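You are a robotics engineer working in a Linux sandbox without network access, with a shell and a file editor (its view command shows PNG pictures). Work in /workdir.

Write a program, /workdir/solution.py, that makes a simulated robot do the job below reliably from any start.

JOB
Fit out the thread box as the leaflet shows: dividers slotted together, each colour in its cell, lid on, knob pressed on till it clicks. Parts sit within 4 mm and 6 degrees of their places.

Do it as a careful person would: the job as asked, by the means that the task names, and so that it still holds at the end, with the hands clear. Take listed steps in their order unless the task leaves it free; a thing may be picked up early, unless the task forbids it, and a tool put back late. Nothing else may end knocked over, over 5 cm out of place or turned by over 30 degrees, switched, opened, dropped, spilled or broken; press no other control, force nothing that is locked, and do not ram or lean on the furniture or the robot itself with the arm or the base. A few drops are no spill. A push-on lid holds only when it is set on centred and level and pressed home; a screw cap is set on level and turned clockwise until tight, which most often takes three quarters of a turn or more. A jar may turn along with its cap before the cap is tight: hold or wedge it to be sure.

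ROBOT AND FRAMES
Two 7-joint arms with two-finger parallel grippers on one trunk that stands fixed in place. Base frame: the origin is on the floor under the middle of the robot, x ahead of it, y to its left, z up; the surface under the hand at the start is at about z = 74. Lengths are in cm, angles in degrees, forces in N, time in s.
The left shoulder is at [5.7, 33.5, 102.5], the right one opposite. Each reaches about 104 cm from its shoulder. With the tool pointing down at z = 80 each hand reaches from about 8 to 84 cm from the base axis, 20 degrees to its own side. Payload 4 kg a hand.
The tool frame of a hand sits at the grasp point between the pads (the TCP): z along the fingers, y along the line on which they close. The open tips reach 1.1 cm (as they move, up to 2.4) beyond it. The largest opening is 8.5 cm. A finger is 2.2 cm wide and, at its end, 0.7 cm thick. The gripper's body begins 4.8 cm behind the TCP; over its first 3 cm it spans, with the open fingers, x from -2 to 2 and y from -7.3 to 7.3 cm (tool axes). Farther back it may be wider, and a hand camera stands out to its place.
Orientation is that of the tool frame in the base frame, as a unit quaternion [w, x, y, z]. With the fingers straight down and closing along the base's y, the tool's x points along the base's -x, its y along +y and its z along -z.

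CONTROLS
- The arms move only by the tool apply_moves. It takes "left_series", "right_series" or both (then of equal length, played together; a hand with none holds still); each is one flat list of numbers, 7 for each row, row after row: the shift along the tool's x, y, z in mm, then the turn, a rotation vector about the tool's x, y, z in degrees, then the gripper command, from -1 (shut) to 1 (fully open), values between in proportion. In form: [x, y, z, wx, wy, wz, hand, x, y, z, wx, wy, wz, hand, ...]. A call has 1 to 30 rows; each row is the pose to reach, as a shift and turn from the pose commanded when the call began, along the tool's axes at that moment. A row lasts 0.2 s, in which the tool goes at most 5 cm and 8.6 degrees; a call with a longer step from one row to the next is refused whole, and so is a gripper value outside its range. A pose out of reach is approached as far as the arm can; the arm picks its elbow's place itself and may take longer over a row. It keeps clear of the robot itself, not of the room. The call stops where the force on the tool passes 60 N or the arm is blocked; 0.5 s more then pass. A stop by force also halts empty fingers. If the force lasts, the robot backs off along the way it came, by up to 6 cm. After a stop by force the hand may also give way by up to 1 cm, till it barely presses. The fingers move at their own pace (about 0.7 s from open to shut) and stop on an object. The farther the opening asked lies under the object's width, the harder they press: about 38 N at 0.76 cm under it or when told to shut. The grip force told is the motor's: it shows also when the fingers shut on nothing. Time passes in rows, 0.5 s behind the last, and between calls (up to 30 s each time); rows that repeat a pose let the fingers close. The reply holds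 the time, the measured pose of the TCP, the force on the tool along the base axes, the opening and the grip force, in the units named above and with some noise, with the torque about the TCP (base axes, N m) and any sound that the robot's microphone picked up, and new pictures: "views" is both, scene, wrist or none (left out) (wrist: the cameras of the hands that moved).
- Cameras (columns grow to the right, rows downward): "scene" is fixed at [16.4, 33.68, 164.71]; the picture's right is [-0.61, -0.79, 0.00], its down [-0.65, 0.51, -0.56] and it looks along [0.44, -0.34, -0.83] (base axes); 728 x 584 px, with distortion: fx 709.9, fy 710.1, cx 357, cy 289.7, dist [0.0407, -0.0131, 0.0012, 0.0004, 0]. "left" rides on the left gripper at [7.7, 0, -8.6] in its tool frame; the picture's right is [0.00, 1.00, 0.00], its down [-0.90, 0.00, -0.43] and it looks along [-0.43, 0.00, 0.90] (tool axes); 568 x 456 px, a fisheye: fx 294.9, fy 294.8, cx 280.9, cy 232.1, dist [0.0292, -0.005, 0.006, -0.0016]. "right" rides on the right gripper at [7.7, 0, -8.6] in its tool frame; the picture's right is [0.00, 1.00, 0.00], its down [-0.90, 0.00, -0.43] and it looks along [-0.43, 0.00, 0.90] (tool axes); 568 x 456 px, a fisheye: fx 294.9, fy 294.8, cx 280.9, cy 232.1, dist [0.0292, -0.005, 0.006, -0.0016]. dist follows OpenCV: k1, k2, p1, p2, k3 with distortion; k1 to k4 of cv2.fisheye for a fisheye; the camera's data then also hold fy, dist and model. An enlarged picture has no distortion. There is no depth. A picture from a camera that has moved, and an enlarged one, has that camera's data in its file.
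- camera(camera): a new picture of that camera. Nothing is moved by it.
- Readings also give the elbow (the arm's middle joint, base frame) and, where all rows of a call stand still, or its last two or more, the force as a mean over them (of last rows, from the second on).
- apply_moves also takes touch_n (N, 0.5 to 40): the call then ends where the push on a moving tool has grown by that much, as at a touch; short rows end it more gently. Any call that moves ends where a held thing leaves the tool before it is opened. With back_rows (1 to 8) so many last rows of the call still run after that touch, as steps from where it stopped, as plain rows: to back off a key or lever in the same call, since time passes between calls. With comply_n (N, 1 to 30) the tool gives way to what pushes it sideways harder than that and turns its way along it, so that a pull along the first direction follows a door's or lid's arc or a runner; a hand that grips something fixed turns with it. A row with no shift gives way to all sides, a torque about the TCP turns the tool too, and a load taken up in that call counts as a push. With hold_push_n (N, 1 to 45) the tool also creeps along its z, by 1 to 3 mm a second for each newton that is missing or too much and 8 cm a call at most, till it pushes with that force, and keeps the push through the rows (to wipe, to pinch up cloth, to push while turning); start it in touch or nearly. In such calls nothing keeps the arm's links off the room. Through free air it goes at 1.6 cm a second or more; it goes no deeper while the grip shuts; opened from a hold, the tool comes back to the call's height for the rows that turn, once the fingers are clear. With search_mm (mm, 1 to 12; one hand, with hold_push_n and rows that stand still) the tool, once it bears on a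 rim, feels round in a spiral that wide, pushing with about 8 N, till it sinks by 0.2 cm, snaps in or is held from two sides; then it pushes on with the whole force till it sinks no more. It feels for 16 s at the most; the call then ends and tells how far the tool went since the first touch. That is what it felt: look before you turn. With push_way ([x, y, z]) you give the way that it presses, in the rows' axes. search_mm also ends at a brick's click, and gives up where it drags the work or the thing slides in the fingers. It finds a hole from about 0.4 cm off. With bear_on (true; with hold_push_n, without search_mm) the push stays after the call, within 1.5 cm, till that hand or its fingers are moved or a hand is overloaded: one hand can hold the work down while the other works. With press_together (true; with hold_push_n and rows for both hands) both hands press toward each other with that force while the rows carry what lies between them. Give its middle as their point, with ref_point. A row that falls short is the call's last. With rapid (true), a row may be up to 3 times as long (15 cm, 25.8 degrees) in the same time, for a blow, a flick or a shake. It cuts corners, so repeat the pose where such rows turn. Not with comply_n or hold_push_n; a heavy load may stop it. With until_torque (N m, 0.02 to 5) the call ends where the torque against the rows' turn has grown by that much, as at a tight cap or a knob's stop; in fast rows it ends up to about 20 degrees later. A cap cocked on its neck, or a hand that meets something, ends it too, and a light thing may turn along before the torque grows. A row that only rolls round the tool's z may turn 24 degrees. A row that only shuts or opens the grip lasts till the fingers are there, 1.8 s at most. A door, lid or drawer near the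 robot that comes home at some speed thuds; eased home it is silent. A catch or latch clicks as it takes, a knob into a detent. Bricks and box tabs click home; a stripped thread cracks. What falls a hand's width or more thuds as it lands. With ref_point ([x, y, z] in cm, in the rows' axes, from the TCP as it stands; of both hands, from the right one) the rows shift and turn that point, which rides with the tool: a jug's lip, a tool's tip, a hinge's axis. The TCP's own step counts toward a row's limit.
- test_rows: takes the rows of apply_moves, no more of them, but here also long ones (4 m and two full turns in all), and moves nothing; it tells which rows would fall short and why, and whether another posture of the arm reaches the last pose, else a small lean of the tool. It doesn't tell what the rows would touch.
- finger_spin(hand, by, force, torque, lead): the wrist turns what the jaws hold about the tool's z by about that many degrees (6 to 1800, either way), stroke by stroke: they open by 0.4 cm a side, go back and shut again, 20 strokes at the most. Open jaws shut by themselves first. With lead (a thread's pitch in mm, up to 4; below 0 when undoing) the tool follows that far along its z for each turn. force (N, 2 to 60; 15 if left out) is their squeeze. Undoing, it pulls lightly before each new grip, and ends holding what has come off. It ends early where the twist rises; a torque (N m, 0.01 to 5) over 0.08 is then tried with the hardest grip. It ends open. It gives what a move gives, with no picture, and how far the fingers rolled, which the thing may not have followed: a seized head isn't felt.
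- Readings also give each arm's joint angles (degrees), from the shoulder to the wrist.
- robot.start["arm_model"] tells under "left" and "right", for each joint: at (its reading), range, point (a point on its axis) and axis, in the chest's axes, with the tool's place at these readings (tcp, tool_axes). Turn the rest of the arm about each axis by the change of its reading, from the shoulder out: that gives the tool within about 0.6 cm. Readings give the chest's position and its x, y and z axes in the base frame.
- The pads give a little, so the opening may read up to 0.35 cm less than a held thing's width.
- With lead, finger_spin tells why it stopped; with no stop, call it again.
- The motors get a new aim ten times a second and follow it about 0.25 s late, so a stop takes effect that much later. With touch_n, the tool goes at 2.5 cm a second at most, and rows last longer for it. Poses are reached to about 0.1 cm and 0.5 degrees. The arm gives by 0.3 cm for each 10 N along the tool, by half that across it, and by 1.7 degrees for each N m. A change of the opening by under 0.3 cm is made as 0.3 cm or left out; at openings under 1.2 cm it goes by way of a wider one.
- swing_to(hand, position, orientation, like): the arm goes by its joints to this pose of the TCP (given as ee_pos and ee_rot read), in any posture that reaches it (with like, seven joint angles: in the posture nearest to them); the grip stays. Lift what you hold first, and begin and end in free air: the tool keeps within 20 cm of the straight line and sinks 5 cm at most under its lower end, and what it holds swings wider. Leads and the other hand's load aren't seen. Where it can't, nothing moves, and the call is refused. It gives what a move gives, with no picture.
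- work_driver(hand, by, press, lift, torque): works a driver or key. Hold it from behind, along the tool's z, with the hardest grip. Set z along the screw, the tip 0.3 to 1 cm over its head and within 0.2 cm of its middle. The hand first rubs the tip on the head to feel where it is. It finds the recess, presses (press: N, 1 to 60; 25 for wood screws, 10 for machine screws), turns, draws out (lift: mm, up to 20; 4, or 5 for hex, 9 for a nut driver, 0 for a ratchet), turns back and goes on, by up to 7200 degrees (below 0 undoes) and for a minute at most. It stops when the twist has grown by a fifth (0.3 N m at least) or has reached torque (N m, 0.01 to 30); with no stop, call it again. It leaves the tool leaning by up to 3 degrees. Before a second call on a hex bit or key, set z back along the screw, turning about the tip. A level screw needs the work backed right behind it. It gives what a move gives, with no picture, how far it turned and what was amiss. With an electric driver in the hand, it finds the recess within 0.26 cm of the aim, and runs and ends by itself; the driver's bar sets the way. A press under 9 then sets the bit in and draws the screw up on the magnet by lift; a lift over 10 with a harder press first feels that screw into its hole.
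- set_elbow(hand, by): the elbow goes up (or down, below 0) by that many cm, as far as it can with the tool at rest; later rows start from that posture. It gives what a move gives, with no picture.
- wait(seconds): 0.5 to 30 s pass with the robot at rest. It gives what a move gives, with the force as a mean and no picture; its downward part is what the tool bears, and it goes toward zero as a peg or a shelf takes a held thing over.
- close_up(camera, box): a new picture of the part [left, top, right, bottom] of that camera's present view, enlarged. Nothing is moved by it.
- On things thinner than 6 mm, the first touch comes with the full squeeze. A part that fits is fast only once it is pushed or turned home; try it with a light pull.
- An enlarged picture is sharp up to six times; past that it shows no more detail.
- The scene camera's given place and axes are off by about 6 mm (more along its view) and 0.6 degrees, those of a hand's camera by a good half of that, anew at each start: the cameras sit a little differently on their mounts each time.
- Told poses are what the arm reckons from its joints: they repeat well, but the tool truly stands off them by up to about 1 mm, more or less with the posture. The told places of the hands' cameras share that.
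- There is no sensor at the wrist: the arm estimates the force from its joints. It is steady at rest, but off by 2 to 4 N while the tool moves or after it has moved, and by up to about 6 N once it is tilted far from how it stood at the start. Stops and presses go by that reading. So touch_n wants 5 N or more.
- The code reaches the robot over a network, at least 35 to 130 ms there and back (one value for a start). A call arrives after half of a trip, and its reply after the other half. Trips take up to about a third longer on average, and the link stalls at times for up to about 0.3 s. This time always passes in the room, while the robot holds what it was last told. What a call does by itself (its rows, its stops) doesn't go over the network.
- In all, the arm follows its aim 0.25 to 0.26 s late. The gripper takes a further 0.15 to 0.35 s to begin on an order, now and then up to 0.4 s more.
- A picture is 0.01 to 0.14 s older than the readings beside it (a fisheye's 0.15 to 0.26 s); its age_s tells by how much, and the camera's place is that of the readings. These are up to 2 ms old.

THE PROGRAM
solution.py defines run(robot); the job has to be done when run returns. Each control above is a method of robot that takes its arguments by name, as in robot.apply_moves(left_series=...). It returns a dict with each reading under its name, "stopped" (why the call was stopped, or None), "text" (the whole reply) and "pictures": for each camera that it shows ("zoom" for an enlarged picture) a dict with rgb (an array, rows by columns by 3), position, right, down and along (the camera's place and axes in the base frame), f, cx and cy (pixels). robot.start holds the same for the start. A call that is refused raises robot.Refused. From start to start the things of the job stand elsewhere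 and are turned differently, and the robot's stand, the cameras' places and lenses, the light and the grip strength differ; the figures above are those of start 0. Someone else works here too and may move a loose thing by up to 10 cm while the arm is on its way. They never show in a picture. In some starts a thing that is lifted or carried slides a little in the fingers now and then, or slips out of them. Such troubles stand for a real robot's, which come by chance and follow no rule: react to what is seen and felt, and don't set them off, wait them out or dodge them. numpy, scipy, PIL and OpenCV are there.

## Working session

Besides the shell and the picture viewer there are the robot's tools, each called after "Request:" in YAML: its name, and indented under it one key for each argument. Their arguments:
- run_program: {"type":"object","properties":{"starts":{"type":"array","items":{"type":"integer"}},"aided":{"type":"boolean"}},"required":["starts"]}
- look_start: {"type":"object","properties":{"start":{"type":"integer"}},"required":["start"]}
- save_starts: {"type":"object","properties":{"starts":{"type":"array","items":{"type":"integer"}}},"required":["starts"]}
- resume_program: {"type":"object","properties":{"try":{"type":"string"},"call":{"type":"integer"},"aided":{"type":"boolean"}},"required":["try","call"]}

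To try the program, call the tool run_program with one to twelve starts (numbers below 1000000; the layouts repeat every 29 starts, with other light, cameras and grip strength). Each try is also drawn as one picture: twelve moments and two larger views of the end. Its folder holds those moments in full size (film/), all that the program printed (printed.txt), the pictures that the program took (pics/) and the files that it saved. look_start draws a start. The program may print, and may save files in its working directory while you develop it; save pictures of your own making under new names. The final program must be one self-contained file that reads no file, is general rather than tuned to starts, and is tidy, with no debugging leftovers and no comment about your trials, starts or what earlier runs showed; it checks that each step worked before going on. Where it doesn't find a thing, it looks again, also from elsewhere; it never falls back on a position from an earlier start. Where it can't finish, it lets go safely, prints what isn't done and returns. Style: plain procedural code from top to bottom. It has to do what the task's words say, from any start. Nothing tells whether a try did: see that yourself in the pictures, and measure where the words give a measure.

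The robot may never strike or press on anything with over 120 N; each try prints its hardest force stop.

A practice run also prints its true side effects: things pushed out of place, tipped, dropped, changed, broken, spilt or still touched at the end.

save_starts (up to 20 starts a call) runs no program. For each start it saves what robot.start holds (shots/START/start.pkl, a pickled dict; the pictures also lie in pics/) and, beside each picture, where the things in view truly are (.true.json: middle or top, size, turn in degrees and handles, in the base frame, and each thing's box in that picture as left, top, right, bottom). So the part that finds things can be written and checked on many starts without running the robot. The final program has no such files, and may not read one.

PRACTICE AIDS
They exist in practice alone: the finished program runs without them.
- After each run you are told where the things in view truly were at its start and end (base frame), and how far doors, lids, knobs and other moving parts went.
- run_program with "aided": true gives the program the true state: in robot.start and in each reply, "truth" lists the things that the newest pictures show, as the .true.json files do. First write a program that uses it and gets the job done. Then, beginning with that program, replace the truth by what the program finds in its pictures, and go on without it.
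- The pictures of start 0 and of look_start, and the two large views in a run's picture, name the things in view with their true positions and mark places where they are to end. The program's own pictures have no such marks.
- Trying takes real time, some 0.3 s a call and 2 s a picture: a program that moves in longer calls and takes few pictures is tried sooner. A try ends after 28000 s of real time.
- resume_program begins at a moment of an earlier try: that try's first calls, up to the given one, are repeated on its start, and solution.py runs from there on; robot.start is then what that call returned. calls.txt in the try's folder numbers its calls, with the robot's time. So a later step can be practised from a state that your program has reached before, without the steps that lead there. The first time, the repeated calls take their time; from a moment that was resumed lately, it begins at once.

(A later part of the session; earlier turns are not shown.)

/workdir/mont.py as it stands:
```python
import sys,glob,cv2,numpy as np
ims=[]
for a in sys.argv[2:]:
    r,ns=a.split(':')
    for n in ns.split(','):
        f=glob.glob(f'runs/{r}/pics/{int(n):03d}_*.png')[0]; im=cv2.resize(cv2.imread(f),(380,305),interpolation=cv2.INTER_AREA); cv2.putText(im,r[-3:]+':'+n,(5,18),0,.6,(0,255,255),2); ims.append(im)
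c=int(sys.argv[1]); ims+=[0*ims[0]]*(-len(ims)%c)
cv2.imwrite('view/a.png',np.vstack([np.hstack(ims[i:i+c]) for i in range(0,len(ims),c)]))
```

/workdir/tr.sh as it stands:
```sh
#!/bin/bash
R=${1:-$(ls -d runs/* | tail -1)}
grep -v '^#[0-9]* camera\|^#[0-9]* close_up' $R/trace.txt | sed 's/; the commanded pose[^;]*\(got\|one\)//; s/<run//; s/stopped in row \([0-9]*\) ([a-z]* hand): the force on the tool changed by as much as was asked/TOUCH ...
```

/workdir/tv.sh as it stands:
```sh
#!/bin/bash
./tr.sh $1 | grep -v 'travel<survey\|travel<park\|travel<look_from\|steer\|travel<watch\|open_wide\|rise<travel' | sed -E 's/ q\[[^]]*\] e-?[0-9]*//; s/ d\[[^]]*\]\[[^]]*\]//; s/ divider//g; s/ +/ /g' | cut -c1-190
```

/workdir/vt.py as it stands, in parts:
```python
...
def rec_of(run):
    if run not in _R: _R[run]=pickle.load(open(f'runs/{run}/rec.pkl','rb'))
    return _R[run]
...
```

```bash
cd /workdir && for s in 306 311; do echo == $s; ./tv.sh runs/038_start$s | grep -v '^#\|hold \|STEP' | sed -n '/INJECT first upper\|first upper is no longer/,$p' | head -22 | cut -c1-170; done; ./tv.sh runs/038_start308 | grep -v '^#\|hold \|STEP\|confirm'| grep -B8 -A3 'knob is not' | cut -c1-170
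```

```text
== 306
SETBACK the first upper is no longer where it was
INSPECT 280 first upper none
STOCK [] missing; wall -54.5
 blue [58.79 17.22 77.16] y-89.9 t132.1 | err[-0.11 0.02 0.06] y19.0 t49 ev0.38
PLAN first upper left cost 1.0 final True from first upper [72.17 32.91 76.4 ] y-88.8 t180.0 | err[-0.03 -0.09 -0. ] y-90.0 t167
 refit [335] OK ev0.25 moved0.49 first upper [71.69 32.97 76.4 ] y-90.1 t180.0 | err[-0.51 -0.03 -0. ] y-90.0 t167
 refit [337] OK ev0.22 moved1.30 first upper [71.98 31.71 76.4 ] y-90.3 t180.0 | err[-0.22 -1.29 -0. ] y-90.0 t167
INJECT first upper
SETBACK the first upper slipped out of the fingers
STOCK [] missing; wall -54.5
 blue [58.79 17.19 77.17] y-89.9 t132.2 | err[-0.11 -0.01 0.07] y19.0 t49 ev0.38
PLAN first upper left cost 1.0 final True from first upper [72.09 33.05 76.39] y-90.4 t180.0 | err[-0.01 -0.05 -0.01] y-90.0 t180
 refit [388] OK ev0.37 moved0.03 first upper [72.07 33.06 76.4 ] y-90.5 t180.0 | err[-0.03 -0.04 -0. ] y-90.0 t180
 refit [390] OK ev0.36 moved0.02 first upper [72.06 33.07 76.4 ] y-90.4 t180.0 | err[-0.04 -0.03 -0. ] y-90.0 t180
 refit [397, 398] OK ev0.43 moved0.05 box [62.57 5.48 76.8 ] y-91.0 t0.0 | err[-0.13 -0.02 0. ] y-91.0 t0
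 refit [407, 408] OK ev0.40 moved0.34 box [62.23 5.45 76.8 ] y-91.7 t0.0 | err[-0.07 -0.05 0. ] y-92.0 t0
 refit [407, 408] OK ev0.26 moved0.31 first upper [62.16 2.65 77.8 ] y-1.5 t180.0 | err[-0.14 -0.15 0. ] y-1.0 t180
 confirm True True ev0.27 first upper [62.12 2.7 77.8 ] y-0.9 t180.0 | err[-0.18 -0.1 -0. ] y-1.0 t180
PLAN second upper left cost 1.1 final True from second upper [75.85 33.07 76.4 ] y-90.3 t180.0 | err[-0.05 -0.13 -0. ] y-90.0 t180
 refit [413] OK ev0.39 moved0.03 second upper [75.83 33.09 76.4 ] y-90.4 t180.0 | err[-0.07 -0.11 -0. ] y-90.0 t180
 refit [415] OK ev0.38 moved0.09 second upper [75.91 33.13 76.4 ] y-90.5 t180.0 | err[ 0.01 -0.07 -0. ] y-90.0 t180
INJECT second upper
== 311
SETBACK the first upper is no longer where it was
 refit [158, 160, 162] FAILED ev0.12 moved0.00 first upper [82.64 23.15 76.4 ] y-90.0 t180.0 | err[ 1.44 -0.15 -0. ] y-89.0 t167
STOCK ['first upper'] missing; wall -64.5
 orange [52.48 17.44 75.75] y89.7 t90.0 | err[ 0.08 -0.06 0.05] y90.0 t90 ev0.40
 blue [67.97 6.02 75.75] y-3.0 t90.0 | err[ 0.07 -0.08 0.05] y177.0 t90 ev0.39
SETBACK the first upper is not to be seen
STOCK ['first upper'] missing; wall -64.5
 orange [52.48 17.43 75.75] y89.8 t90.0 | err[ 0.08 -0.07 0.05] y90.0 t90 ev0.40
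 blue [67.97 6.01 75.75] y-3.1 t90.0 | err[ 0.07 -0.09 0.05] y177.0 t90 ev0.39
SETBACK the first upper is not to be seen
STOCK [] missing; wall -64.5
 orange [52.45 17.46 75.75] y89.8 t90.0 | err[ 0.05 -0.04 0.05] y90.0 t90 ev0.40
 blue [67.92 6.01 75.75] y-3.3 t90.0 | err[ 0.02 -0.09 0.05] y177.0 t90 ev0.39
PLAN first upper left cost 3.2 final True from first upper [81. 23.32 76.39] y-89.4 t180.0 | err[-0.2 0.02 -0.01] y-89.0 t167
 refit [280] OK ev0.22 moved0.47 first upper [80.76 22.91 76.4 ] y-88.8 t180.0 | err[-0.44 -0.39 -0. ] y-89.0 t167
 refit [282] OK ev0.28 moved1.51 first upper [80.43 21.44 76.4 ] y-89.0 t180.0 | err[-0.77 -1.86 -0. ] y-89.0 t167
 refit [289, 290] OK ev0.43 moved0.07 box [65.99 -7.67 76.8 ] y96.6 t0.0 | err[-0.01 -0.07 0. ] y97.0 t0
 refit [299, 300] OK ev0.42 moved0.34 box [65.65 -7.65 76.8 ] y97.2 t0.0 | err[ 0.05 -0.05 0. ] y97.0 t0
 refit [299, 300] OK ev0.21 moved1.07 first upper [65.42 -5.71 78.35] y6.8 t179.6 | err[ 0.02 -0.71 0.55] y7.0 t180
 confirm True True ev0.22 first upper [65.38 -5.06 77.8 ] y6.7 t180.0 | err[-0.02 -0.06 -0. ] y7.0 t180
PLAN second upper left cost 6.9 final True from second upper [84.81 23.42 76.4 ] y-88.7 t180.0 | err[ 0.91 0.02 -0. ] y-89.0 t168
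 refit [305] OK ev0.24 moved0.39 second upper [84.46 23.27 76.4 ] y-88.9 t180.0 | err[ 0.56 -0.13 -0. ] y-89.0 t168
 refit [782, 784] OK ev0.26 moved0.07 pink [61.95 8.95 78.9 ] y166.5 t0.0 | err[-0.15 -0.05 0. ] y34.0 t0
 refit [782, 784] OK ev0.35 moved0.03 white [62.06 3.62 78.9 ] y-133.5 t0.0 | err[-0.14 0.02 0. ] y51.0 t180
 refit [782, 784] OK ev0.48 moved0.05 black [62.26 -1.83 78.9 ] y136.5 t0.0 | err[-0.14 -0.03 0. ] y-93.0 t0
PLAN lid right cost 2.2 final True from lid [ 69.94 -26.34 78.34] y-4.2 t0.3 | err[-0.06 -0.14 0.14] y86.0 t0 OLD
 refit [789] OK ev0.56 moved0.26 lid [ 69.83 -26.27 78.14] y-4.0 t0.4 | err[-0.17 -0.07 -0.06] y86.0 t0
 refit [791] OK ev0.56 moved0.10 lid [ 69.87 -26.18 78.15] y-3.9 t0.1 | err[-0.13 0.02 -0.05] y86.0 t0
 refit [797, 798] OK ev0.42 moved0.03 box [67.48 3.75 76.8 ] y-88.5 t0.0 | err[-0.12 -0.05 0. ] y-88.0 t0
 refit [803, 804] OK ev0.60 moved0.14 lid [67.44 3.77 79.59] y1.6 t0.2 | err[-0.16 -0.03 -0.01] y92.0 t0
SETBACK the knob is not to be seen
STOCK [] missing; wall -54.5
INSPECT 845 knob [ 60.73 -12.02 75.69] y0.0 t0.0 | err[-0.07 -0.02 -0.01] y68.0 t0 ev0.48
PLAN knob right cost 1.0 final True from knob [ 60.73 -12.02 75.69] y0.0 t0.0 | err[-0.07 -0.02 -0.01] y68.0 t0
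```

```bash
cd /workdir && export OMP_NUM_THREADS=1 && ./tv.sh runs/038_start311 | sed -n '/INJECT first lower/,/first upper is no longer/p' | grep -v 'rise<\|STEP\|refit.*box' | cut -c1-150 | sed -E 's/ before.* after//' | head -42; python3 - <<'E'
from w14 import *
for run,a,b in (('038_start311',150,290),('038_start306',180,340)):
    print([(r['n'],r['hand'][0]) for r in rec_of(run)['rec'] if a<r['n']<b].__repr__().replace("'",'').replace(', ','').replace(')(',' '))
E
```

```text
Traceback (most recent call last):
  File "<stdin>", line 1, in <module>
  File "/workdir/w14.py", line 1, in <module>
    from vt import *
  File "/workdir/vt.py", line 3, in <module>
    from mont import mont
  File "/workdir/mont.py", line 7, in <module>
    c=int(sys.argv[1]); ims+=[0*ims[0]]*(-len(ims)%c)
          ~~~~~~~~^^^
IndexError: list index out of range
```

```bash
cd /workdir && export OMP_NUM_THREADS=1 && mv mont.py mp.py && grep -n "mont" vt.py && sed -i '/^from mont import mont/d' vt.py && cat vt.py | head -40; ./tv.sh runs/038_start311 | sed -n '/first lower slipped/,/first upper is no longer/p' | grep -v 'rise<\|STEP\|refit.*box\|travel<\|set_open\|blue\|orange' | cut -c1-150 | sed -E 's/ before.* after//' | head -42; python3 - <<'E'
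from w14 import *
for run,a,b in (('038_start311',150,290),('038_start306',180,340)):
    print(' '.join(f"{r['n']}{r['hand'][0]}" for r in rec_of(run)['rec'] if a<r['n']<b))
E
```

```text
3:from mont import mont
# offline helpers for vision tests
import sys,pickle,glob,time,cv2,numpy as np
def load(*names):
    g={}
    for n in names: exec(compile(open(f'src/{n}.py').read(),f'src/{n}.py','exec'),g)
    return g
def pics_of(g,L):
    P=[]
    for l in L:
        h=l['hand']; x,y,z,w=g['Rotation'].from_matrix(l['tool'][:3,:3]).as_quat()
        g['state']['reply']={h+'_ee_rot':(w,x,y,z),h+'_ee_pos':l['tool'][:3,3],h+'_finger_gap':l['gap']}; o=g['OTHER'][h]; g['state']['reply'].update({o+'_ee_rot':(0,1,0,0),o+'_ee_pos':(34,31*g['SIDE'][o],106),o+'_finger_gap':8.5})
        P.append(g['picture_from'](l['pic'],h))
    return P
def survey_log(s):
    return pickle.load(open(sorted(glob.glob(f'runs/*_start{s}/log.pkl'))[-1],'rb'))
def truth_of(L):
    T={}
    for l in L:
        for t in l['truth'] or []: T[t['name']+(str(round(t['centre'][0])) if 'div' in t['name'] else '')]=t
    return T
def overlay(g,p,things,others=(),sc=2,gam=.7):
    im=(255*(p['rgb'][:,:,::-1]/255)**gam).astype(np.uint8); im=cv2.resize(im,None,fx=sc,fy=sc,interpolation=cv2.INTER_CUBIC)
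    for t in things:
        E=g['seen_edges'](p,t,[*things,*others])
        for u in g['project'](p,E[:,:3]): cv2.circle(im,tuple(np.round(((u+.5)*sc-.5)*16).astype(int).tolist()),10,(0,0,255),-1,cv2.LINE_AA,4)
    return im
def crop(g,p,things,c,half=4.5,size=260,others=(),draw=True):
    u=g['project'](p,np.array([c],float))[0]; r=half*p['focal'][0]/np.linalg.norm(g['eye_of'](p)-c); s=size/2/r
    M=np.array([[s,0,size/2-s*u[0]],[0,s,size/2-s*u[1]]])
    im=cv2.warpAffine((255*(p['rgb'][:,:,::-1]/255)**.7).astype(np.uint8),M,(size,size),flags=cv2.INTER_CUBIC)
    for t in things if draw else []:
        E=g['seen_edges'](p,t,[*things,*others])
        for v in g['project'](p,E[:,:3]): cv2.circle(im,tuple(np.round((M@[*v,1])*16).astype(int).tolist()),10,(0,0,255),-1,cv2.LINE_AA,4)
    return im
ALL=('a_base','b_motion','c_shapes','d_vision','e_find','f_plan','g_look','h_job')
_R={}
def rec_of(run):
    if run not in _R: _R[run]=pickle.load(open(f'runs/{run}/rec.pkl','rb'))
    return _R[run]
def at(g,run,*ns):
SETBACK the first lower slipped out of the fingers
STOCK [] missing; wall -64.5
 first lower [74.78 23.19 76.24] y90.0 t8.7 | err[-0.12 -0.01 -0.16] y-90.0 t0 ev0.42
INSPECT 88 first lower [74.77 23.14 76.3 ] y89.9 t9.4 | err[-0.13 -0.06 -0.1 ] y-90.0 t0 ev0.37
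PLAN first lower left cost 2.0 final True from first lower [74.77 23.14 76.3 ] y89.9 t9.4 | err[-0.13 -0.06 -0.1 ] y-90.0 t0
 refit [103] OK ev0.40 moved0.13 first lower [74.73 23.2 76.19] y90.2 t8.8 | err[-0.17 0. -0.21] y-90.0 t0
 refit [105] OK ev0.28 moved0.21 first lower [74.72 23.28 76.39] y90.7 t8.8 | err[-0.18 0.08 -0.01] y-90.0 t0
#107 t331 lower<take l n11 {'touch_n': 8} p[74.81, 23.2, 81.17] y-89p8r1 F[-0.9, 0.7, 0.5] g2.56/0 
#108 t333 lower<take l n7 {'touch_n': 8} p[74.5, 23.36, 79.07] y-89p8r0 F[0.5, 1.5, -0.1] g2.56/0 
 hold [112, 113] ev0.20>0.52 first lower [63.41 -8.62 84.19] y96.2 t2.2 | err[ 0.01 -0.02 -0.01] y-84.0 t2
#114 t342 lower<thread_in l n5 {'touch_n': 8} p[63.32, -7.88, 85.36] y-83p14r-0 F[-0.1, 0.6, 0.2] g0.4/17 
#115 t347 thread_in<set_down l n24 {'touch_n': 14} p[63.27, -7.86, 82.94] y-84p8r-0 F[0.4, -0.4, 0.6] g0.4/18 
#116 t350 lower<thread_in l n8 {'touch_n': 14} p[63.26, -7.96, 80.45] y-84p8r-0 F[0.6, -0.2, 3.8] g0.4/17 
#118 t355 press_home<put l n5 p[63.27, -7.96, 83.56] y-84p8r-0 F[0.6, 1.0, 0.2] g1.47/0 
#120 t358 lower<press_home l n5 {'touch_n': 38} p[63.3, -7.97, 82.08] y-84p8r-0 F[-1.0, 1.8, 4.2] g0.0/11 
 refit [122, 123] OK ev0.34 moved0.23 first lower [63.29 -8.06 77.8 ] y96.1 t0.0 | err[-0.01 0.04 0. ] y-84.0 t0
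 confirm True True ev0.34 first lower [63.28 -8.1 77.8 ] y96.2 t0.0 | err[-0.02 0. 0. ] y-84.0 t0
PLAN second lower left cost 2.3 final True from second lower [78.85 23.13 76.4 ] y90.1 t0.0 | err[ 0.85 -0.07 -0. ] y-90.0 t13
 refit [128] OK ev0.18 moved0.39 second lower [78.58 22.86 76.4 ] y91.0 t0.0 | err[ 0.58 -0.34 -0. ] y-90.0 t13
 refit [130] OK ev0.22 moved1.89 second lower [77.73 24.54 76.4 ] y92.2 t0.0 | err[-0.27 1.34 -0. ] y-90.0 t13
#132 t374 lower<take l n12 {'touch_n': 8} p[77.46, 24.79, 81.18] y-88p20r-4 F[-0.3, 0.2, 0.0] g2.29/0 
#133 t376 lower<take l n7 {'touch_n': 8} p[77.42, 24.81, 78.95] y-88p20r-4 F[0.7, 0.7, 1.1] g2.29/0 
 hold [137, 138] ev0.26>0.48 second lower [68.91 -8.94 84.43] y96.4 t0.4 | err[ 0.01 -0.04 0.03] y-83.0 t0
#139 t385 lower<thread_in l n8 {'touch_n': 8} p[68.45, -5.65, 85.09] y-84p26r0 F[0.2, -0.4, 0.7] g0.4/17 
#140 t391 thread_in<set_down l n24 {'touch_n': 14} p[68.47, -5.65, 82.91] y-84p20r-0 F[-0.8, -0.1, 2.0] g0.4/17 
#141 t393 lower<thread_in l n8 {'touch_n': 14} p[68.48, -5.69, 80.37] y-84p20r-0 F[0.3, 1.2, 4.1] g0.4/17 
#143 t396 press_home<put l n5 p[68.41, -5.75, 83.42] y-84p20r-0 F[1.1, 0.8, 1.0] g1.47/0 
#145 t400 lower<press_home l n5 {'touch_n': 38} p[68.47, -5.75, 82.2] y-84p20r-0 F[-0.9, 2.0, 4.3] g0.0/11 
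 refit [147, 148] OK ev0.39 moved0.37 second lower [68.61 -7.28 77.8 ] y96.6 t0.0 | err[-0.09 0.02 0. ] y-84.0 t0
 confirm True True ev0.42 second lower [68.63 -7.26 77.8 ] y96.5 t0.0 | err[-0.07 0.04 0. ] y-84.0 t0
PLAN first upper left cost 3.3 final True from first upper [82.64 23.15 76.4 ] y-90.0 t180.0 | err[ 1.44 -0.15 -0. ] y-89.0 t167
 refit [153] FAILED ev0.11 moved0.00 first upper [82.64 23.15 76.4 ] y-90.0 t180.0 | err[ 1.44 -0.15 -0. ] y-89.0 t167
SETBACK the first upper is no longer where it was
153l 158l 160l 162l 164l 166l 168l 171r 173r 175r 177r 179r 181r 185l 187l 189l 192l 194l 198l 200l 202l 204l 206l 208l 211r 213r 215r 217r 219r 221r 226l 228l 230l 233l 235l 239l 241l 243l 245l 247l 249l 252r 254r 256r 258r 260r 262r 267l 269l 272l 274l 276l 280l 282l 289l
182r 184r 189l 192l 194l 196l 198l 202l 204l 206l 208l 210l 212l 215r 217r 219r 221r 223r 225r 230l 233l 235l 237l 239l 243l 245l 247l 249l 251l 253l 257r 259r 261r 263r 265r 267r 272l 274l 276l 278l 280l 282l 285l 287l 289l 291l 295l 297l 299l 301l 303l 305l 308r 310r 312r 314r 316r 318r 323l 326l 328l 330l 332l 335l 337l
```

```bash
cd /workdir && ls && wc -l src/*.py && cat mk.sh && cat inject.txt
```

```text
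__pycache__
cal.pkl
cal_116.pkl
cal_122.pkl
chk.py
dv.py
e1.py
e2.py
e32.py
e33.py
e34.py
e35.py
ed.py
final_v1.py
inject.txt
leaf.py
lib0.py
lv.py
m0.pkl
m1.py
m2.py
m3.py
m4.py
m5.py
m6.py
mk.sh
mp.py
mv.py
off.py
ok.py
ortho.py
p1.py
pics
probe.py
resume.pkl
rs.py
runs
s1.txt
s2.txt
shots
sim.py
sm.sh
solution.py
src
src_old
src_v2
src_v3
src_v4
src_v5
src_v6
src_v7
src_v8
start0
tab.py
tr.sh
tv.sh
v1.py
v10.py
v2.py
v3.py
v4.py
v5.py
v6.py
v7.py
v8.py
v9.py
view
vt.py
w1.py
w10.py
w11.py
w12.py
w13.py
w14.py
w15.py
w16.py
w17.py
w18.py
w19.py
w2.py
w20.py
w3.py
w4.py
w5.py
w6.py
w7.py
w8.py
w9.py
    94 src/a_base.py
   171 src/b_motion.py
   189 src/c_shapes.py
   206 src/d_vision.py
    93 src/dev_log.py
   329 src/e_find.py
   221 src/f_plan.py
   280 src/g_look.py
   339 src/h_job.py
    46 src/t_geom.py
    42 src/t_mech.py
    28 src/t_mech2.py
    23 src/t_mech3.py
    17 src/t_survey.py
  2078 total
#!/bin/bash
cd /workdir; cat src/a_base.py src/b_motion.py src/c_shapes.py src/d_vision.py src/e_find.py src/f_plan.py src/g_look.py src/h_job.py > solution.py
[ "$1" = final ] || cat src/dev_log.py >> solution.py
python3 -m pyflakes solution.py 2>/dev/null | grep -v redefinition; python3 -m py_compile solution.py; wc -l solution.py
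dict(drop=ORDER,rows=(4,14),setbacks=18,p=.4,seed=3)
```

```bash
cd /workdir && cat src/a_base.py src/b_motion.py src/c_shapes.py
```

```text
"""Fit out the thread box: dividers, nine reels, lid and knob, in the leaflet's order.

Lengths are in cm and angles in degrees; poses are 4 x 4 matrices in the base frame.
Things are found by fitting the edges of their known shapes to hand-camera pictures.
"""
import contextlib
import functools
import itertools

import cv2
import numpy as np
from scipy.optimize import linear_sum_assignment
from scipy.spatial.transform import Rotation

X, Y, Z = np.eye(3)
SIDE = {"left": 1, "right": -1}
TABLE, BOARD = 74.0, 0.6                       # height of the table, thickness of the parts boards
UPPER_ARM, FOREARM, WRIST = 42.1, 31.4, 30.95
OTHER = {"left": "right", "right": "left"}
NEAREST_WALL = -49                             # a wall stands along the table's right edge; its y till that has been seen
SWIVELS = np.arange(-45.0, 46, 5)              # of the elbow, outward from its highest place

state = {}                                     # robot, newest readings, camera mounts, known things


class Setback(Exception):
    """A step went otherwise than planned: the things have to be looked at anew."""


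# ---------------------------------------------------------------- geometry

def turn(vector):
    return Rotation.from_rotvec(np.asarray(vector, float), degrees=True).as_matrix()


def turn_vector(R):
    return Rotation.from_matrix(R).as_rotvec(degrees=True)


def frame(p=(0, 0, 0), R=np.eye(3)):
    T = np.eye(4)
    T[:3, :3], T[:3, 3] = R, p
    return T


def inverse(T):
    return frame(-T[:3, :3].T @ T[:3, 3], T[:3, :3].T)


def carry(T, points):
    return np.asarray(points, float) @ T[:3, :3].T + T[:3, 3]


def nudged(T, step):
    """T shifted and turned along its own axes by the six numbers of step."""
    return T @ frame(step[:3], turn(step[3:]))


def shifted(T, by):
    return frame(T[:3, 3] + by, T[:3, :3])


def unit(v):
    return v / (np.linalg.norm(v, axis=-1, keepdims=True) + 1e-12)


def wrap(angle, period=360.0):
    return (angle + period / 2) % period - period / 2


def heading(v):
    return np.degrees(np.arctan2(v[1], v[0]))


def angle_between(a, b):
    return np.degrees(np.arccos(np.clip(np.sum(unit(a) * unit(b), -1), -1, 1)))


def angle_about(a, b, axis):
    return np.degrees(np.arctan2(np.sum(np.cross(a, b) * axis, -1), np.sum(a * b, -1)))


def grid(*ranges):
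    return np.array(list(itertools.product(*ranges)), float)


def aim(yaw, pitch=0.0, roll=0.0):
    """Fingers down with the camera toward yaw; a positive pitch swings them toward the camera's side."""
    return turn(Z * yaw) @ np.diag([1.0, -1, -1]) @ turn(X * roll) @ turn(Y * pitch)


LENS = frame((7.7, 0, -8.6), np.array([[0, 1, 0], [-0.9028, 0, -0.43], [-0.43, 0, 0.9028]]).T)   # camera in the tool frame
MOUNT_PLAY = np.array([0.3, 0.3, 0.4, 0.4, 0.4, 0.4])


# ---------------------------------------------------------------- arms

def call(name, **arguments):
    reply = getattr(state["robot"], name)(**arguments)
    state["reply"] = {**state["reply"], **reply}
    state["heard"] += reply["text"].partition("heard:")[2]
    if state["load"]:
        state["load"]["thing"]["pose"] = tool(state["load"]["hand"]) @ state["load"]["hold"]
    return reply


def tool(hand):
    w, x, y, z = state["reply"][hand + "_ee_rot"]
    return frame(state["reply"][hand + "_ee_pos"], Rotation.from_quat([x, y, z, w]).as_matrix())


def gap(hand):
    return state["reply"][hand + "_finger_gap"]


def joints(hand):
    return np.array(state["reply"][hand + "_joint angles"])


def wrist_of(T):
    return T[:3, 3] - WRIST * T[:3, 2]


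def postures(hand, T):
    """For each swivel: the joint angles that give the tool pose T, and the elbow's place."""
    side, span = SIDE[hand], wrist_of(T) - state["shoulder"][hand]
    along, reach = unit(span), min(np.linalg.norm(span), UPPER_ARM + FOREARM - 0.1)
    up = unit(Z - along[2] * along)
    foot = (UPPER_ARM ** 2 - FOREARM ** 2 + reach ** 2) / (2 * reach)
    out = np.outer(np.cos(np.radians(SWIVELS)), up) + np.outer(np.sin(np.radians(SWIVELS)), side * np.cross(up, along))
    elbow = foot * along + np.sqrt(UPPER_ARM ** 2 - foot ** 2) * out
    upper, fore = unit(elbow), unit(span - elbow)
    axis2, axis4 = unit(np.cross(Z, upper)), unit(np.cross(upper, fore))
    axis6 = unit(np.cross(fore, T[:3, 2]))
    axis6 *= np.where(angle_between(axis6, axis4) > 120, -1, 1)[:, None]
    q = np.stack([-side * np.degrees(np.arctan2(upper[:, 1], upper[:, 0])), angle_between(upper, Z),
                  side * angle_about(axis2, axis4, upper), angle_between(upper, fore),
                  side * angle_about(axis4, axis6, fore), angle_about(fore, T[:3, 2], axis6),
                  side * angle_about(axis6, -T[:3, 1], T[:3, 2])], 1)
    return q, state["shoulder"][hand] + elbow


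def posture(hand, T):
    """The easiest joint angles that give the tool pose T, and their strain (inf: out of reach, or too near the wall)."""
    wrist = wrist_of(T)
    if not 31 < np.linalg.norm(wrist - state["shoulder"][hand]) < UPPER_ARM + FOREARM - 0.9 or wrist[1] < state["wall"] + 9.5:
        return None, np.inf
    q, elbows = postures(hand, T)
    room = elbows[:, 1] - state["wall"]
    strain = ((SWIVELS - 5) / 45) ** 2 + (np.maximum(abs(q) - [90, 90, 90, 120, 70, 95, 115], 0) ** 2).sum(1) / 900
    strain += (np.maximum(45 - q[:, 3], 0) / 20) ** 2 + np.clip((30 - q[:, 5]) / 15, 0, 2) ** 2 + (np.maximum(20 - room, 0) / 8) ** 2
    strain[(abs(q) > [150, 110, 150, 138, 150, 110, 158]).any(1) | (room < 11.5) | (abs(SWIVELS) > 35)] = np.inf
    return q[strain.argmin()], strain.min()


def arm_at(hand, q):
    """The tool's pose at these joint angles, and a point on each joint's axis with its direction."""
    model, T, points, axes = state["robot"].start["arm_model"][hand], frame(state["robot"].start["chest position"]), [], []
    for point, axis, angle in zip(np.array(model["point"]), np.array(model["axis"]), q - model["at"]):
        points.append(carry(T, point))
        axes.append(T[:3, :3] @ axis)
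        R = turn(axis * angle)
        T = T @ frame(point - R @ point, R)
    return T @ frame(model["tcp"], np.transpose(model["tool_axes"])), np.array(points), np.array(axes)


def leeways(hand, q, poses):
    """The arm follows rows with the least turning of its joints: how far from trouble it is at each (under 0: in trouble)."""
    found = []
    for goal in poses:
        for share in (0.5, 1):
            T, points, axes = arm_at(hand, q)
            slopes = np.hstack([np.cross(axes, T[:3, 3] - points) / 100, axes])
            error = np.r_[(goal - T)[:3, 3] / 100, np.radians(turn_vector(goal[:3, :3] @ T[:3, :3].T))]
            q = q + share * np.degrees(slopes @ np.linalg.solve(slopes.T @ slopes + 1e-5 * np.eye(6), error))
        shoulder, elbow, wrist = points[1::2]
        swivel = angle_between(np.cross(elbow - shoulder, wrist - shoulder), np.cross(Z, wrist - shoulder))
        found.append(min((([168, 120, 168, 143, 135, 114, 168] - abs(q)) / 15).min(), (50 - swivel) / 20, (elbow[1] - state["wall"] - 10) / 5))
    return np.array(found)


def outlook(hand, q, poses):
    """How many of the poses the arm can follow from these joint angles, and its least leeway on them."""
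    leeway = leeways(hand, q, [tool(hand), *poses])
    count = int(np.argmax(np.append(leeway[1:], -99) < min(leeway[0] - 0.1, 0)))
    return count, round(min(leeway[:count + 1].min(), 0.6), 1)


def swing(hand, goal, like):
    """Carry the hand through free air by its joints, into a posture like that one."""
    x, y, z, w = Rotation.from_matrix(goal[:3, :3]).as_quat()
    with contextlib.suppress(state["robot"].Refused):
        return call("swing_to", hand=hand, position=goal[:3, 3].tolist(), orientation=[float(v) for v in (w, x, y, z)],
                    like=like.tolist())["stopped"]


def steer_elbow(hand, poses):
    """If need be, swivel the elbow to where the arm can follow the poses farthest. Returns how many it can follow."""
    here, q = tool(hand), joints(hand)
    now = outlook(hand, q, poses)
    if now[0] < len(poses):
        options, elbows = postures(hand, here)
        at = np.linalg.norm(elbows - state["reply"][hand + "_elbow"], axis=1).argmin()
        near = [i for i in range(0, len(options), 2) if abs(options[i] - q)[4] < 100]
        best, _, to = max([(now, 0, at)] + [(outlook(hand, options[i], poses), -abs(i - at), i) for i in near])
        for i in np.rint(np.linspace(at, to, -(-abs(to - at) // 3) + 1)[1:]).astype(int):
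            swing(hand, here, options[i])
        now = outlook(hand, joints(hand), poses)
    return now[0]


def lean_and_yaw(hand, T):
    """The tool's lean off the vertical and its yaw, counted without a jump over the wrist's whole range."""
    lean = unit(np.cross(-Z, T[:3, 2])) * angle_between(-Z, T[:3, 2])
    outward = heading(wrist_of(T) - state["shoulder"][hand])
    return lean, outward + wrap(heading(turn(-lean) @ T[:3, 0]) - outward)


def send(hand, poses, **options):
    start = inverse(tool(hand))
    command = float(np.clip(state["opening"][hand] / 4.25 - 1, -1, 1))
    rows = []
    for T in poses:
        step = start @ T
        rows += [*(10 * step[:3, 3]), *turn_vector(step[:3, :3]), command]
    return call("apply_moves", **{hand + "_series": [float(v) for v in rows]}, **options)["stopped"]


def way_to(hand, goal, step):
    """Poses that lead straight to the pose goal, easing in and out."""
    start = tool(hand)
    (lean, yaw), (end_lean, end_yaw) = lean_and_yaw(hand, start), lean_and_yaw(hand, goal)
    way, tip, twist = goal[:3, 3] - start[:3, 3], end_lean - lean, end_yaw - yaw
    count = int(1.25 * max(np.linalg.norm(way) / step, (abs(twist) + np.linalg.norm(tip)) / 7.5)) + 1
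    shares = np.arange(1, count + 1) / count
    shares -= 0.04 * np.sin(2 * np.pi * shares)
    return [frame(start[:3, 3] + s * way, turn(lean + s * tip) @ aim(yaw + s * twist)) for s in shares]


def move(hand, goal, step=4.0, **options):
    """Go straight to the pose goal. Returns why the move was stopped, or None."""
    poses = way_to(hand, goal, step)
    for first in range(0, len(poses), 30):
        stopped = send(hand, poses[first:first + 30], **options)
        if stopped:
            return stopped
    return None


def set_opening(hand, opening):
    state["opening"][hand] = opening
    here = tool(hand)
    return send(hand, [here] * 4)


def start_state(robot):
    model = robot.start["arm_model"]
    chest = np.array(robot.start["chest position"])
    state.clear()
    state.update(robot=robot, reply=robot.start, things={}, done=[], load=None, heard="",
                 wall=NEAREST_WALL, rails=[], shunned=[], first_seen={}, last_seen={}, front_known=False, contents_checked=False,
                 opening={hand: 8.5 for hand in SIDE}, mount={hand: np.eye(4) for hand in SIDE},
                 lens={hand: lens_of(robot.start["pictures"][hand]) for hand in SIDE},
                 wood={hand: np.array([0.12, -0.19, 0]) for hand in SIDE},
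                 shoulder={hand: chest + model[hand]["point"][1] for hand in SIDE})


# ---------------------------------------------------------------- shapes
# A solid is (pose, half sizes, is_drum); an edge sample is a point followed by the edge's direction.

def block(middle, half):
    return frame(middle), np.array(half, float), False


def drum(radius, low, high):
    return frame((0, 0, (low + high) / 2)), np.array([radius, radius, (high - low) / 2]), True


def link(a, b, half_width, half_thickness):
    a, b = np.array(a, float), np.array(b, float)
    along = unit(b - a)
    axes = np.stack([X, np.cross(along, X), along], 1)
    return frame((a + b) / 2, axes), np.array([half_width, half_thickness, np.linalg.norm(b - a) / 2 + 0.6]), False


def placed(solids, T):
    return [(T @ pose, half, is_drum) for pose, half, is_drum in solids]


def all_round(solid):
    return [copy for quarter in range(4) for copy in placed([solid], frame(R=turn(Z * 90 * quarter)))]


def line(a, b, spacing=0.4):
    a, b = np.array(a, float), np.array(b, float)
    count = max(1, round(np.linalg.norm(b - a) / spacing))
    shares = (np.arange(count)[:, None] + 0.5) / count
    return np.hstack([a + shares * (b - a), np.tile(unit(b - a), (count, 1))])


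def path(corners, spacing=0.4):
    return np.vstack([line(a, b, spacing) for a, b in zip(corners, corners[1:])])


def oblong(x, y, z, spacing=0.6):
    return path([(x, y, z), (-x, y, z), (-x, -y, z), (x, -y, z), (x, y, z)], spacing)


def circle(radius, z, count=32):
    a = np.linspace(0, 2 * np.pi, count, endpoint=False)
    return np.stack([radius * np.cos(a), radius * np.sin(a), z + 0 * a, -np.sin(a), np.cos(a), 0 * a], 1)


def mirrored(edges, *axes):
    for axis in axes:
        edges = np.vstack([edges, edges * np.tile(1 - 2 * axis, 2)])
    return edges


def guide_edges():
    ribs = [path([(7.9, 2.7 + s * 0.65, 5.45), (7.3, 2.7 + s * 0.65, 5.45), (7.3, 2.7 + s * 0.65, 2.2)], 0.3) for s in (1, -1)]
    slots = [line((7.3, 2.7 + s * 0.24, 4.8), (7.3, 2.7 + s * 0.24, 2.2), 0.3) for s in (1, -1)]
    return mirrored(np.vstack(ribs + slots), X, Y)


def slot_edges():
    corners = [(2.15, 1.8), (2.46, 1.3), (2.46, 0), (2.94, 0), (2.94, 1.3), (3.25, 1.8)]
    return mirrored(path([(x, 0.2, z) for x, z in corners], 0.25), X, Y)


def divider_edges():
    rim = np.vstack([line((0, 0.2, 1.8), (2.1, 0.2, 1.8), 0.5), line((3.3, 0.2, 1.8), (7.5, 0.2, 1.8), 0.5),
                     line((0, 0.2, -1.8), (2.1, 0.2, -1.8), 0.5), line((3.3, 0.2, -1.8), (7.5, 0.2, -1.8), 0.5),
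                     line((7.8, 0.2, -1.5), (7.8, 0.2, 1.5), 0.25)])
    ends = mirrored(line((7.75, -0.2, 1.6), (7.75, 0.2, 1.6), 0.1), X, Z)
    backs = line((2.3, 0.2, -1.8), (3.1, 0.2, -1.8), 0.2)
    return np.vstack([mirrored(np.vstack([rim, backs]), X, Y), ends, slot_edges()])


# The box and the lid have their origin under the middle, the other things in it.
# "barrels" are round sides, whose outline depends on where they are seen from.
SHAPES = {
    "box": dict(
        solids=[block((0, 0, 1), (9.5, 9.5, 1))] + all_round(block((8.12, 0, 3.6), (0.22, 8.34, 1.6)))
        + all_round(block((8, 0, 5.4), (0.1, 8.1, 0.2))),
        edges=np.vstack([oblong(7.9, 7.9, 5.6), oblong(8.34, 8.34, 5.2), oblong(7.9, 7.9, 2.03), oblong(8.36, 8.36, 2.03),
                         oblong(9.5, 9.5, 2), guide_edges()]),
        barrels=[]),
    "lid": dict(
        solids=all_round(block((8.8, 0, 3.2), (0.2, 9, 3.2))) + all_round(block((8.3, 0, 6.3), (0.7, 9, 0.12)))
        + [drum(0.9, 6.3, 6.5), drum(0.25, 6.5, 7.2)],
        edges=np.vstack([oblong(9, 9, 6.44), oblong(7.6, 7.6, 6.44), oblong(9, 9, 0), circle(0.9, 6.5)]),
        barrels=[]),
    "divider": dict(solids=[block((0, 0, 0), (7.8, 0.2, 1.8))], edges=divider_edges(), barrels=[]),
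    "reel": dict(
        solids=[drum(1.6, -2.9, 2.9), drum(1.75, 2.6, 2.85), drum(1.75, -2.85, -2.6)],
        edges=mirrored(np.vstack([circle(1.42, 2.9, 40), circle(1.73, 2.8, 24), circle(1.67, 2.6, 24)]), Z),
        barrels=[(1.6, -2.4, 2.4)]),
    "knob": dict(
        solids=[drum(1.13, -0.12, 1.03), drum(0.65, -1.1, -0.12)],
        edges=np.vstack([circle(1.14, 1.02), circle(1.16, -0.1), circle(0.65, -1.1, 16), circle(0.22, -1.1, 12)]),
        barrels=[(1.2, 0.0, 0.9), (0.65, -1.05, -0.15)]),
}
RAILS = block((0, 0, -1.3), (6.25, 0.62, 0.5))      # the rack's pair of rails round a divider's foot


def solids_of(things):
    return [solid for thing in things for solid in placed(SHAPES[thing["kind"]]["solids"], thing["pose"])]


def bulk_of(things):
    """Their solids, with what lies under the lid's window."""
    things = list(things)
    return solids_of(things) + [solid for thing in things if thing["kind"] == "lid"
                                for solid in placed([block((0, 0, 3.2), (8.6, 8.6, 3.2))], thing["pose"])]


def edges_of(thing, eye):
    """Edge samples of a thing in the base frame, for a camera at eye."""
    shape, pose = SHAPES[thing["kind"]], thing["pose"]
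    eye = carry(inverse(pose), eye)
    if thing["kind"] == "divider" and abs(unit(eye)[1]) < 0.11:      # edge on, only its flutes show
        return shape["edges"][:0]
    parts = [shape["edges"]]
    for radius, low, high in shape["barrels"]:
        spread = np.arccos(min(radius / np.hypot(eye[0], eye[1]), 1))
        for a in np.arctan2(eye[1], eye[0]) + np.array([spread, -spread]):
            foot = radius * np.array([np.cos(a), np.sin(a), 0])
            parts.append(line(foot + low * Z, foot + high * Z, 0.25))
    edges = np.vstack(parts)
    return np.hstack([carry(pose, edges[:, :3]), edges[:, 3:] @ pose[:3, :3].T])


def tip_reach(opening):
    """How far the fingertips stand beyond the TCP."""
    return 0.94 * np.sqrt(5.7 ** 2 - (opening / 2 - 0.5) ** 2) - 2.93


def finger_solids(opening):
    tip, half = tip_reach(opening), opening / 2
    solids = [block((0, 0, -6), (2, 3, 1.3))]
    for s in (1, -1):
        solids += [block((0, s * (half + 0.35), tip - 1.88), (1.1, 0.35, 1.88)),
                   block((0, s * (half + 1.05), tip - 2.6), (0.73, 0.35, 1.95)),
                   link((0, s * 1.3, -8), (0, s * (half + 0.8), tip - 4.8), 2.0, 0.7),
                   link((0, s * (half + 1), tip - 4.9), (0, s * (half + 2.7), tip - 5.1), 0.75, 0.6),
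                   link((0, s * (half + 2.7), tip - 5.1), (0, s * (6.1 + 0.08 * opening), -6.6 - 0.28 * opening), 0.75, 0.65)]
    return solids


def hand_solids(opening):
    return finger_solids(opening) + [drum(4.1, -16, -7), drum(4.3, -34, -16), block((-4.4, 0, -10.4), (1.3, 2, 2.2)),
                                     block((8.2, 0, -10.4), (1.9, 1.5, 1.3)), block((5.7, 0, -15), (2.4, 4.8, 2.8))]


@functools.lru_cache(None)
def hand_points(opening):
    """Points on the hand's surface, in the tool frame."""
    found = []
    for pose, half, is_drum in hand_solids(opening):
        points = grid(*(np.linspace(-h, h, int(2 * h / np.clip(half.max() / 3, 0.6, 2)) + 2) for h in half))
        points = points[(abs(points) > half - 1e-6).any(1)]
        if is_drum:
            points[:, :2] = unit(points[:, :2]) * abs(points[:, :2]).max(1, keepdims=True)
        found.append(carry(pose, points))
    return np.vstack(found)


def in_solids(solids, points):
    """The points in each solid's own frame, with the solids' half sizes and which of them are drums."""
    poses, halves, drums = (np.array(column) for column in zip(*solids))
    return (points - poses[:, None, :3, 3]) @ poses[:, :3, :3], halves[:, None], drums


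def distance_to(solids, points):
    """Signed distance from each point to the nearest solid."""
    out, halves, drums = in_solids(solids, points)
    out = abs(out)
    out[drums, :, 0], out[drums, :, 1] = np.hypot(out[drums, :, 0], out[drums, :, 1]), -9
    out -= halves
    return (np.linalg.norm(np.maximum(out, 0), axis=-1) + np.minimum(out.max(-1), 0)).min(0)


def hidden(solids, eye, points, margin):
    """Which points the solids, grown by margin, hide from the eye."""
    start, halves, drums = in_solids(solids, points)
    way, halves = in_solids(solids, eye[None])[0] - start, halves + margin
    with np.errstate(all="ignore"):
        near, far = -halves / abs(way) - start / way, halves / abs(way) - start / way
        a, d = start[drums, :, :2], way[drums, :, :2]
        dd, ad = (d * d).sum(-1), (a * d).sum(-1)
        root = np.sqrt(ad ** 2 - dd * ((a * a).sum(-1) - halves[drums, :, 0] ** 2))
        near[drums, :, :2], far[drums, :, :2] = ((-ad - root) / dd)[..., None], ((root - ad) / dd)[..., None]
        return (np.maximum(near.max(-1), 0) < np.minimum(far.min(-1), 1)).any(0)
```

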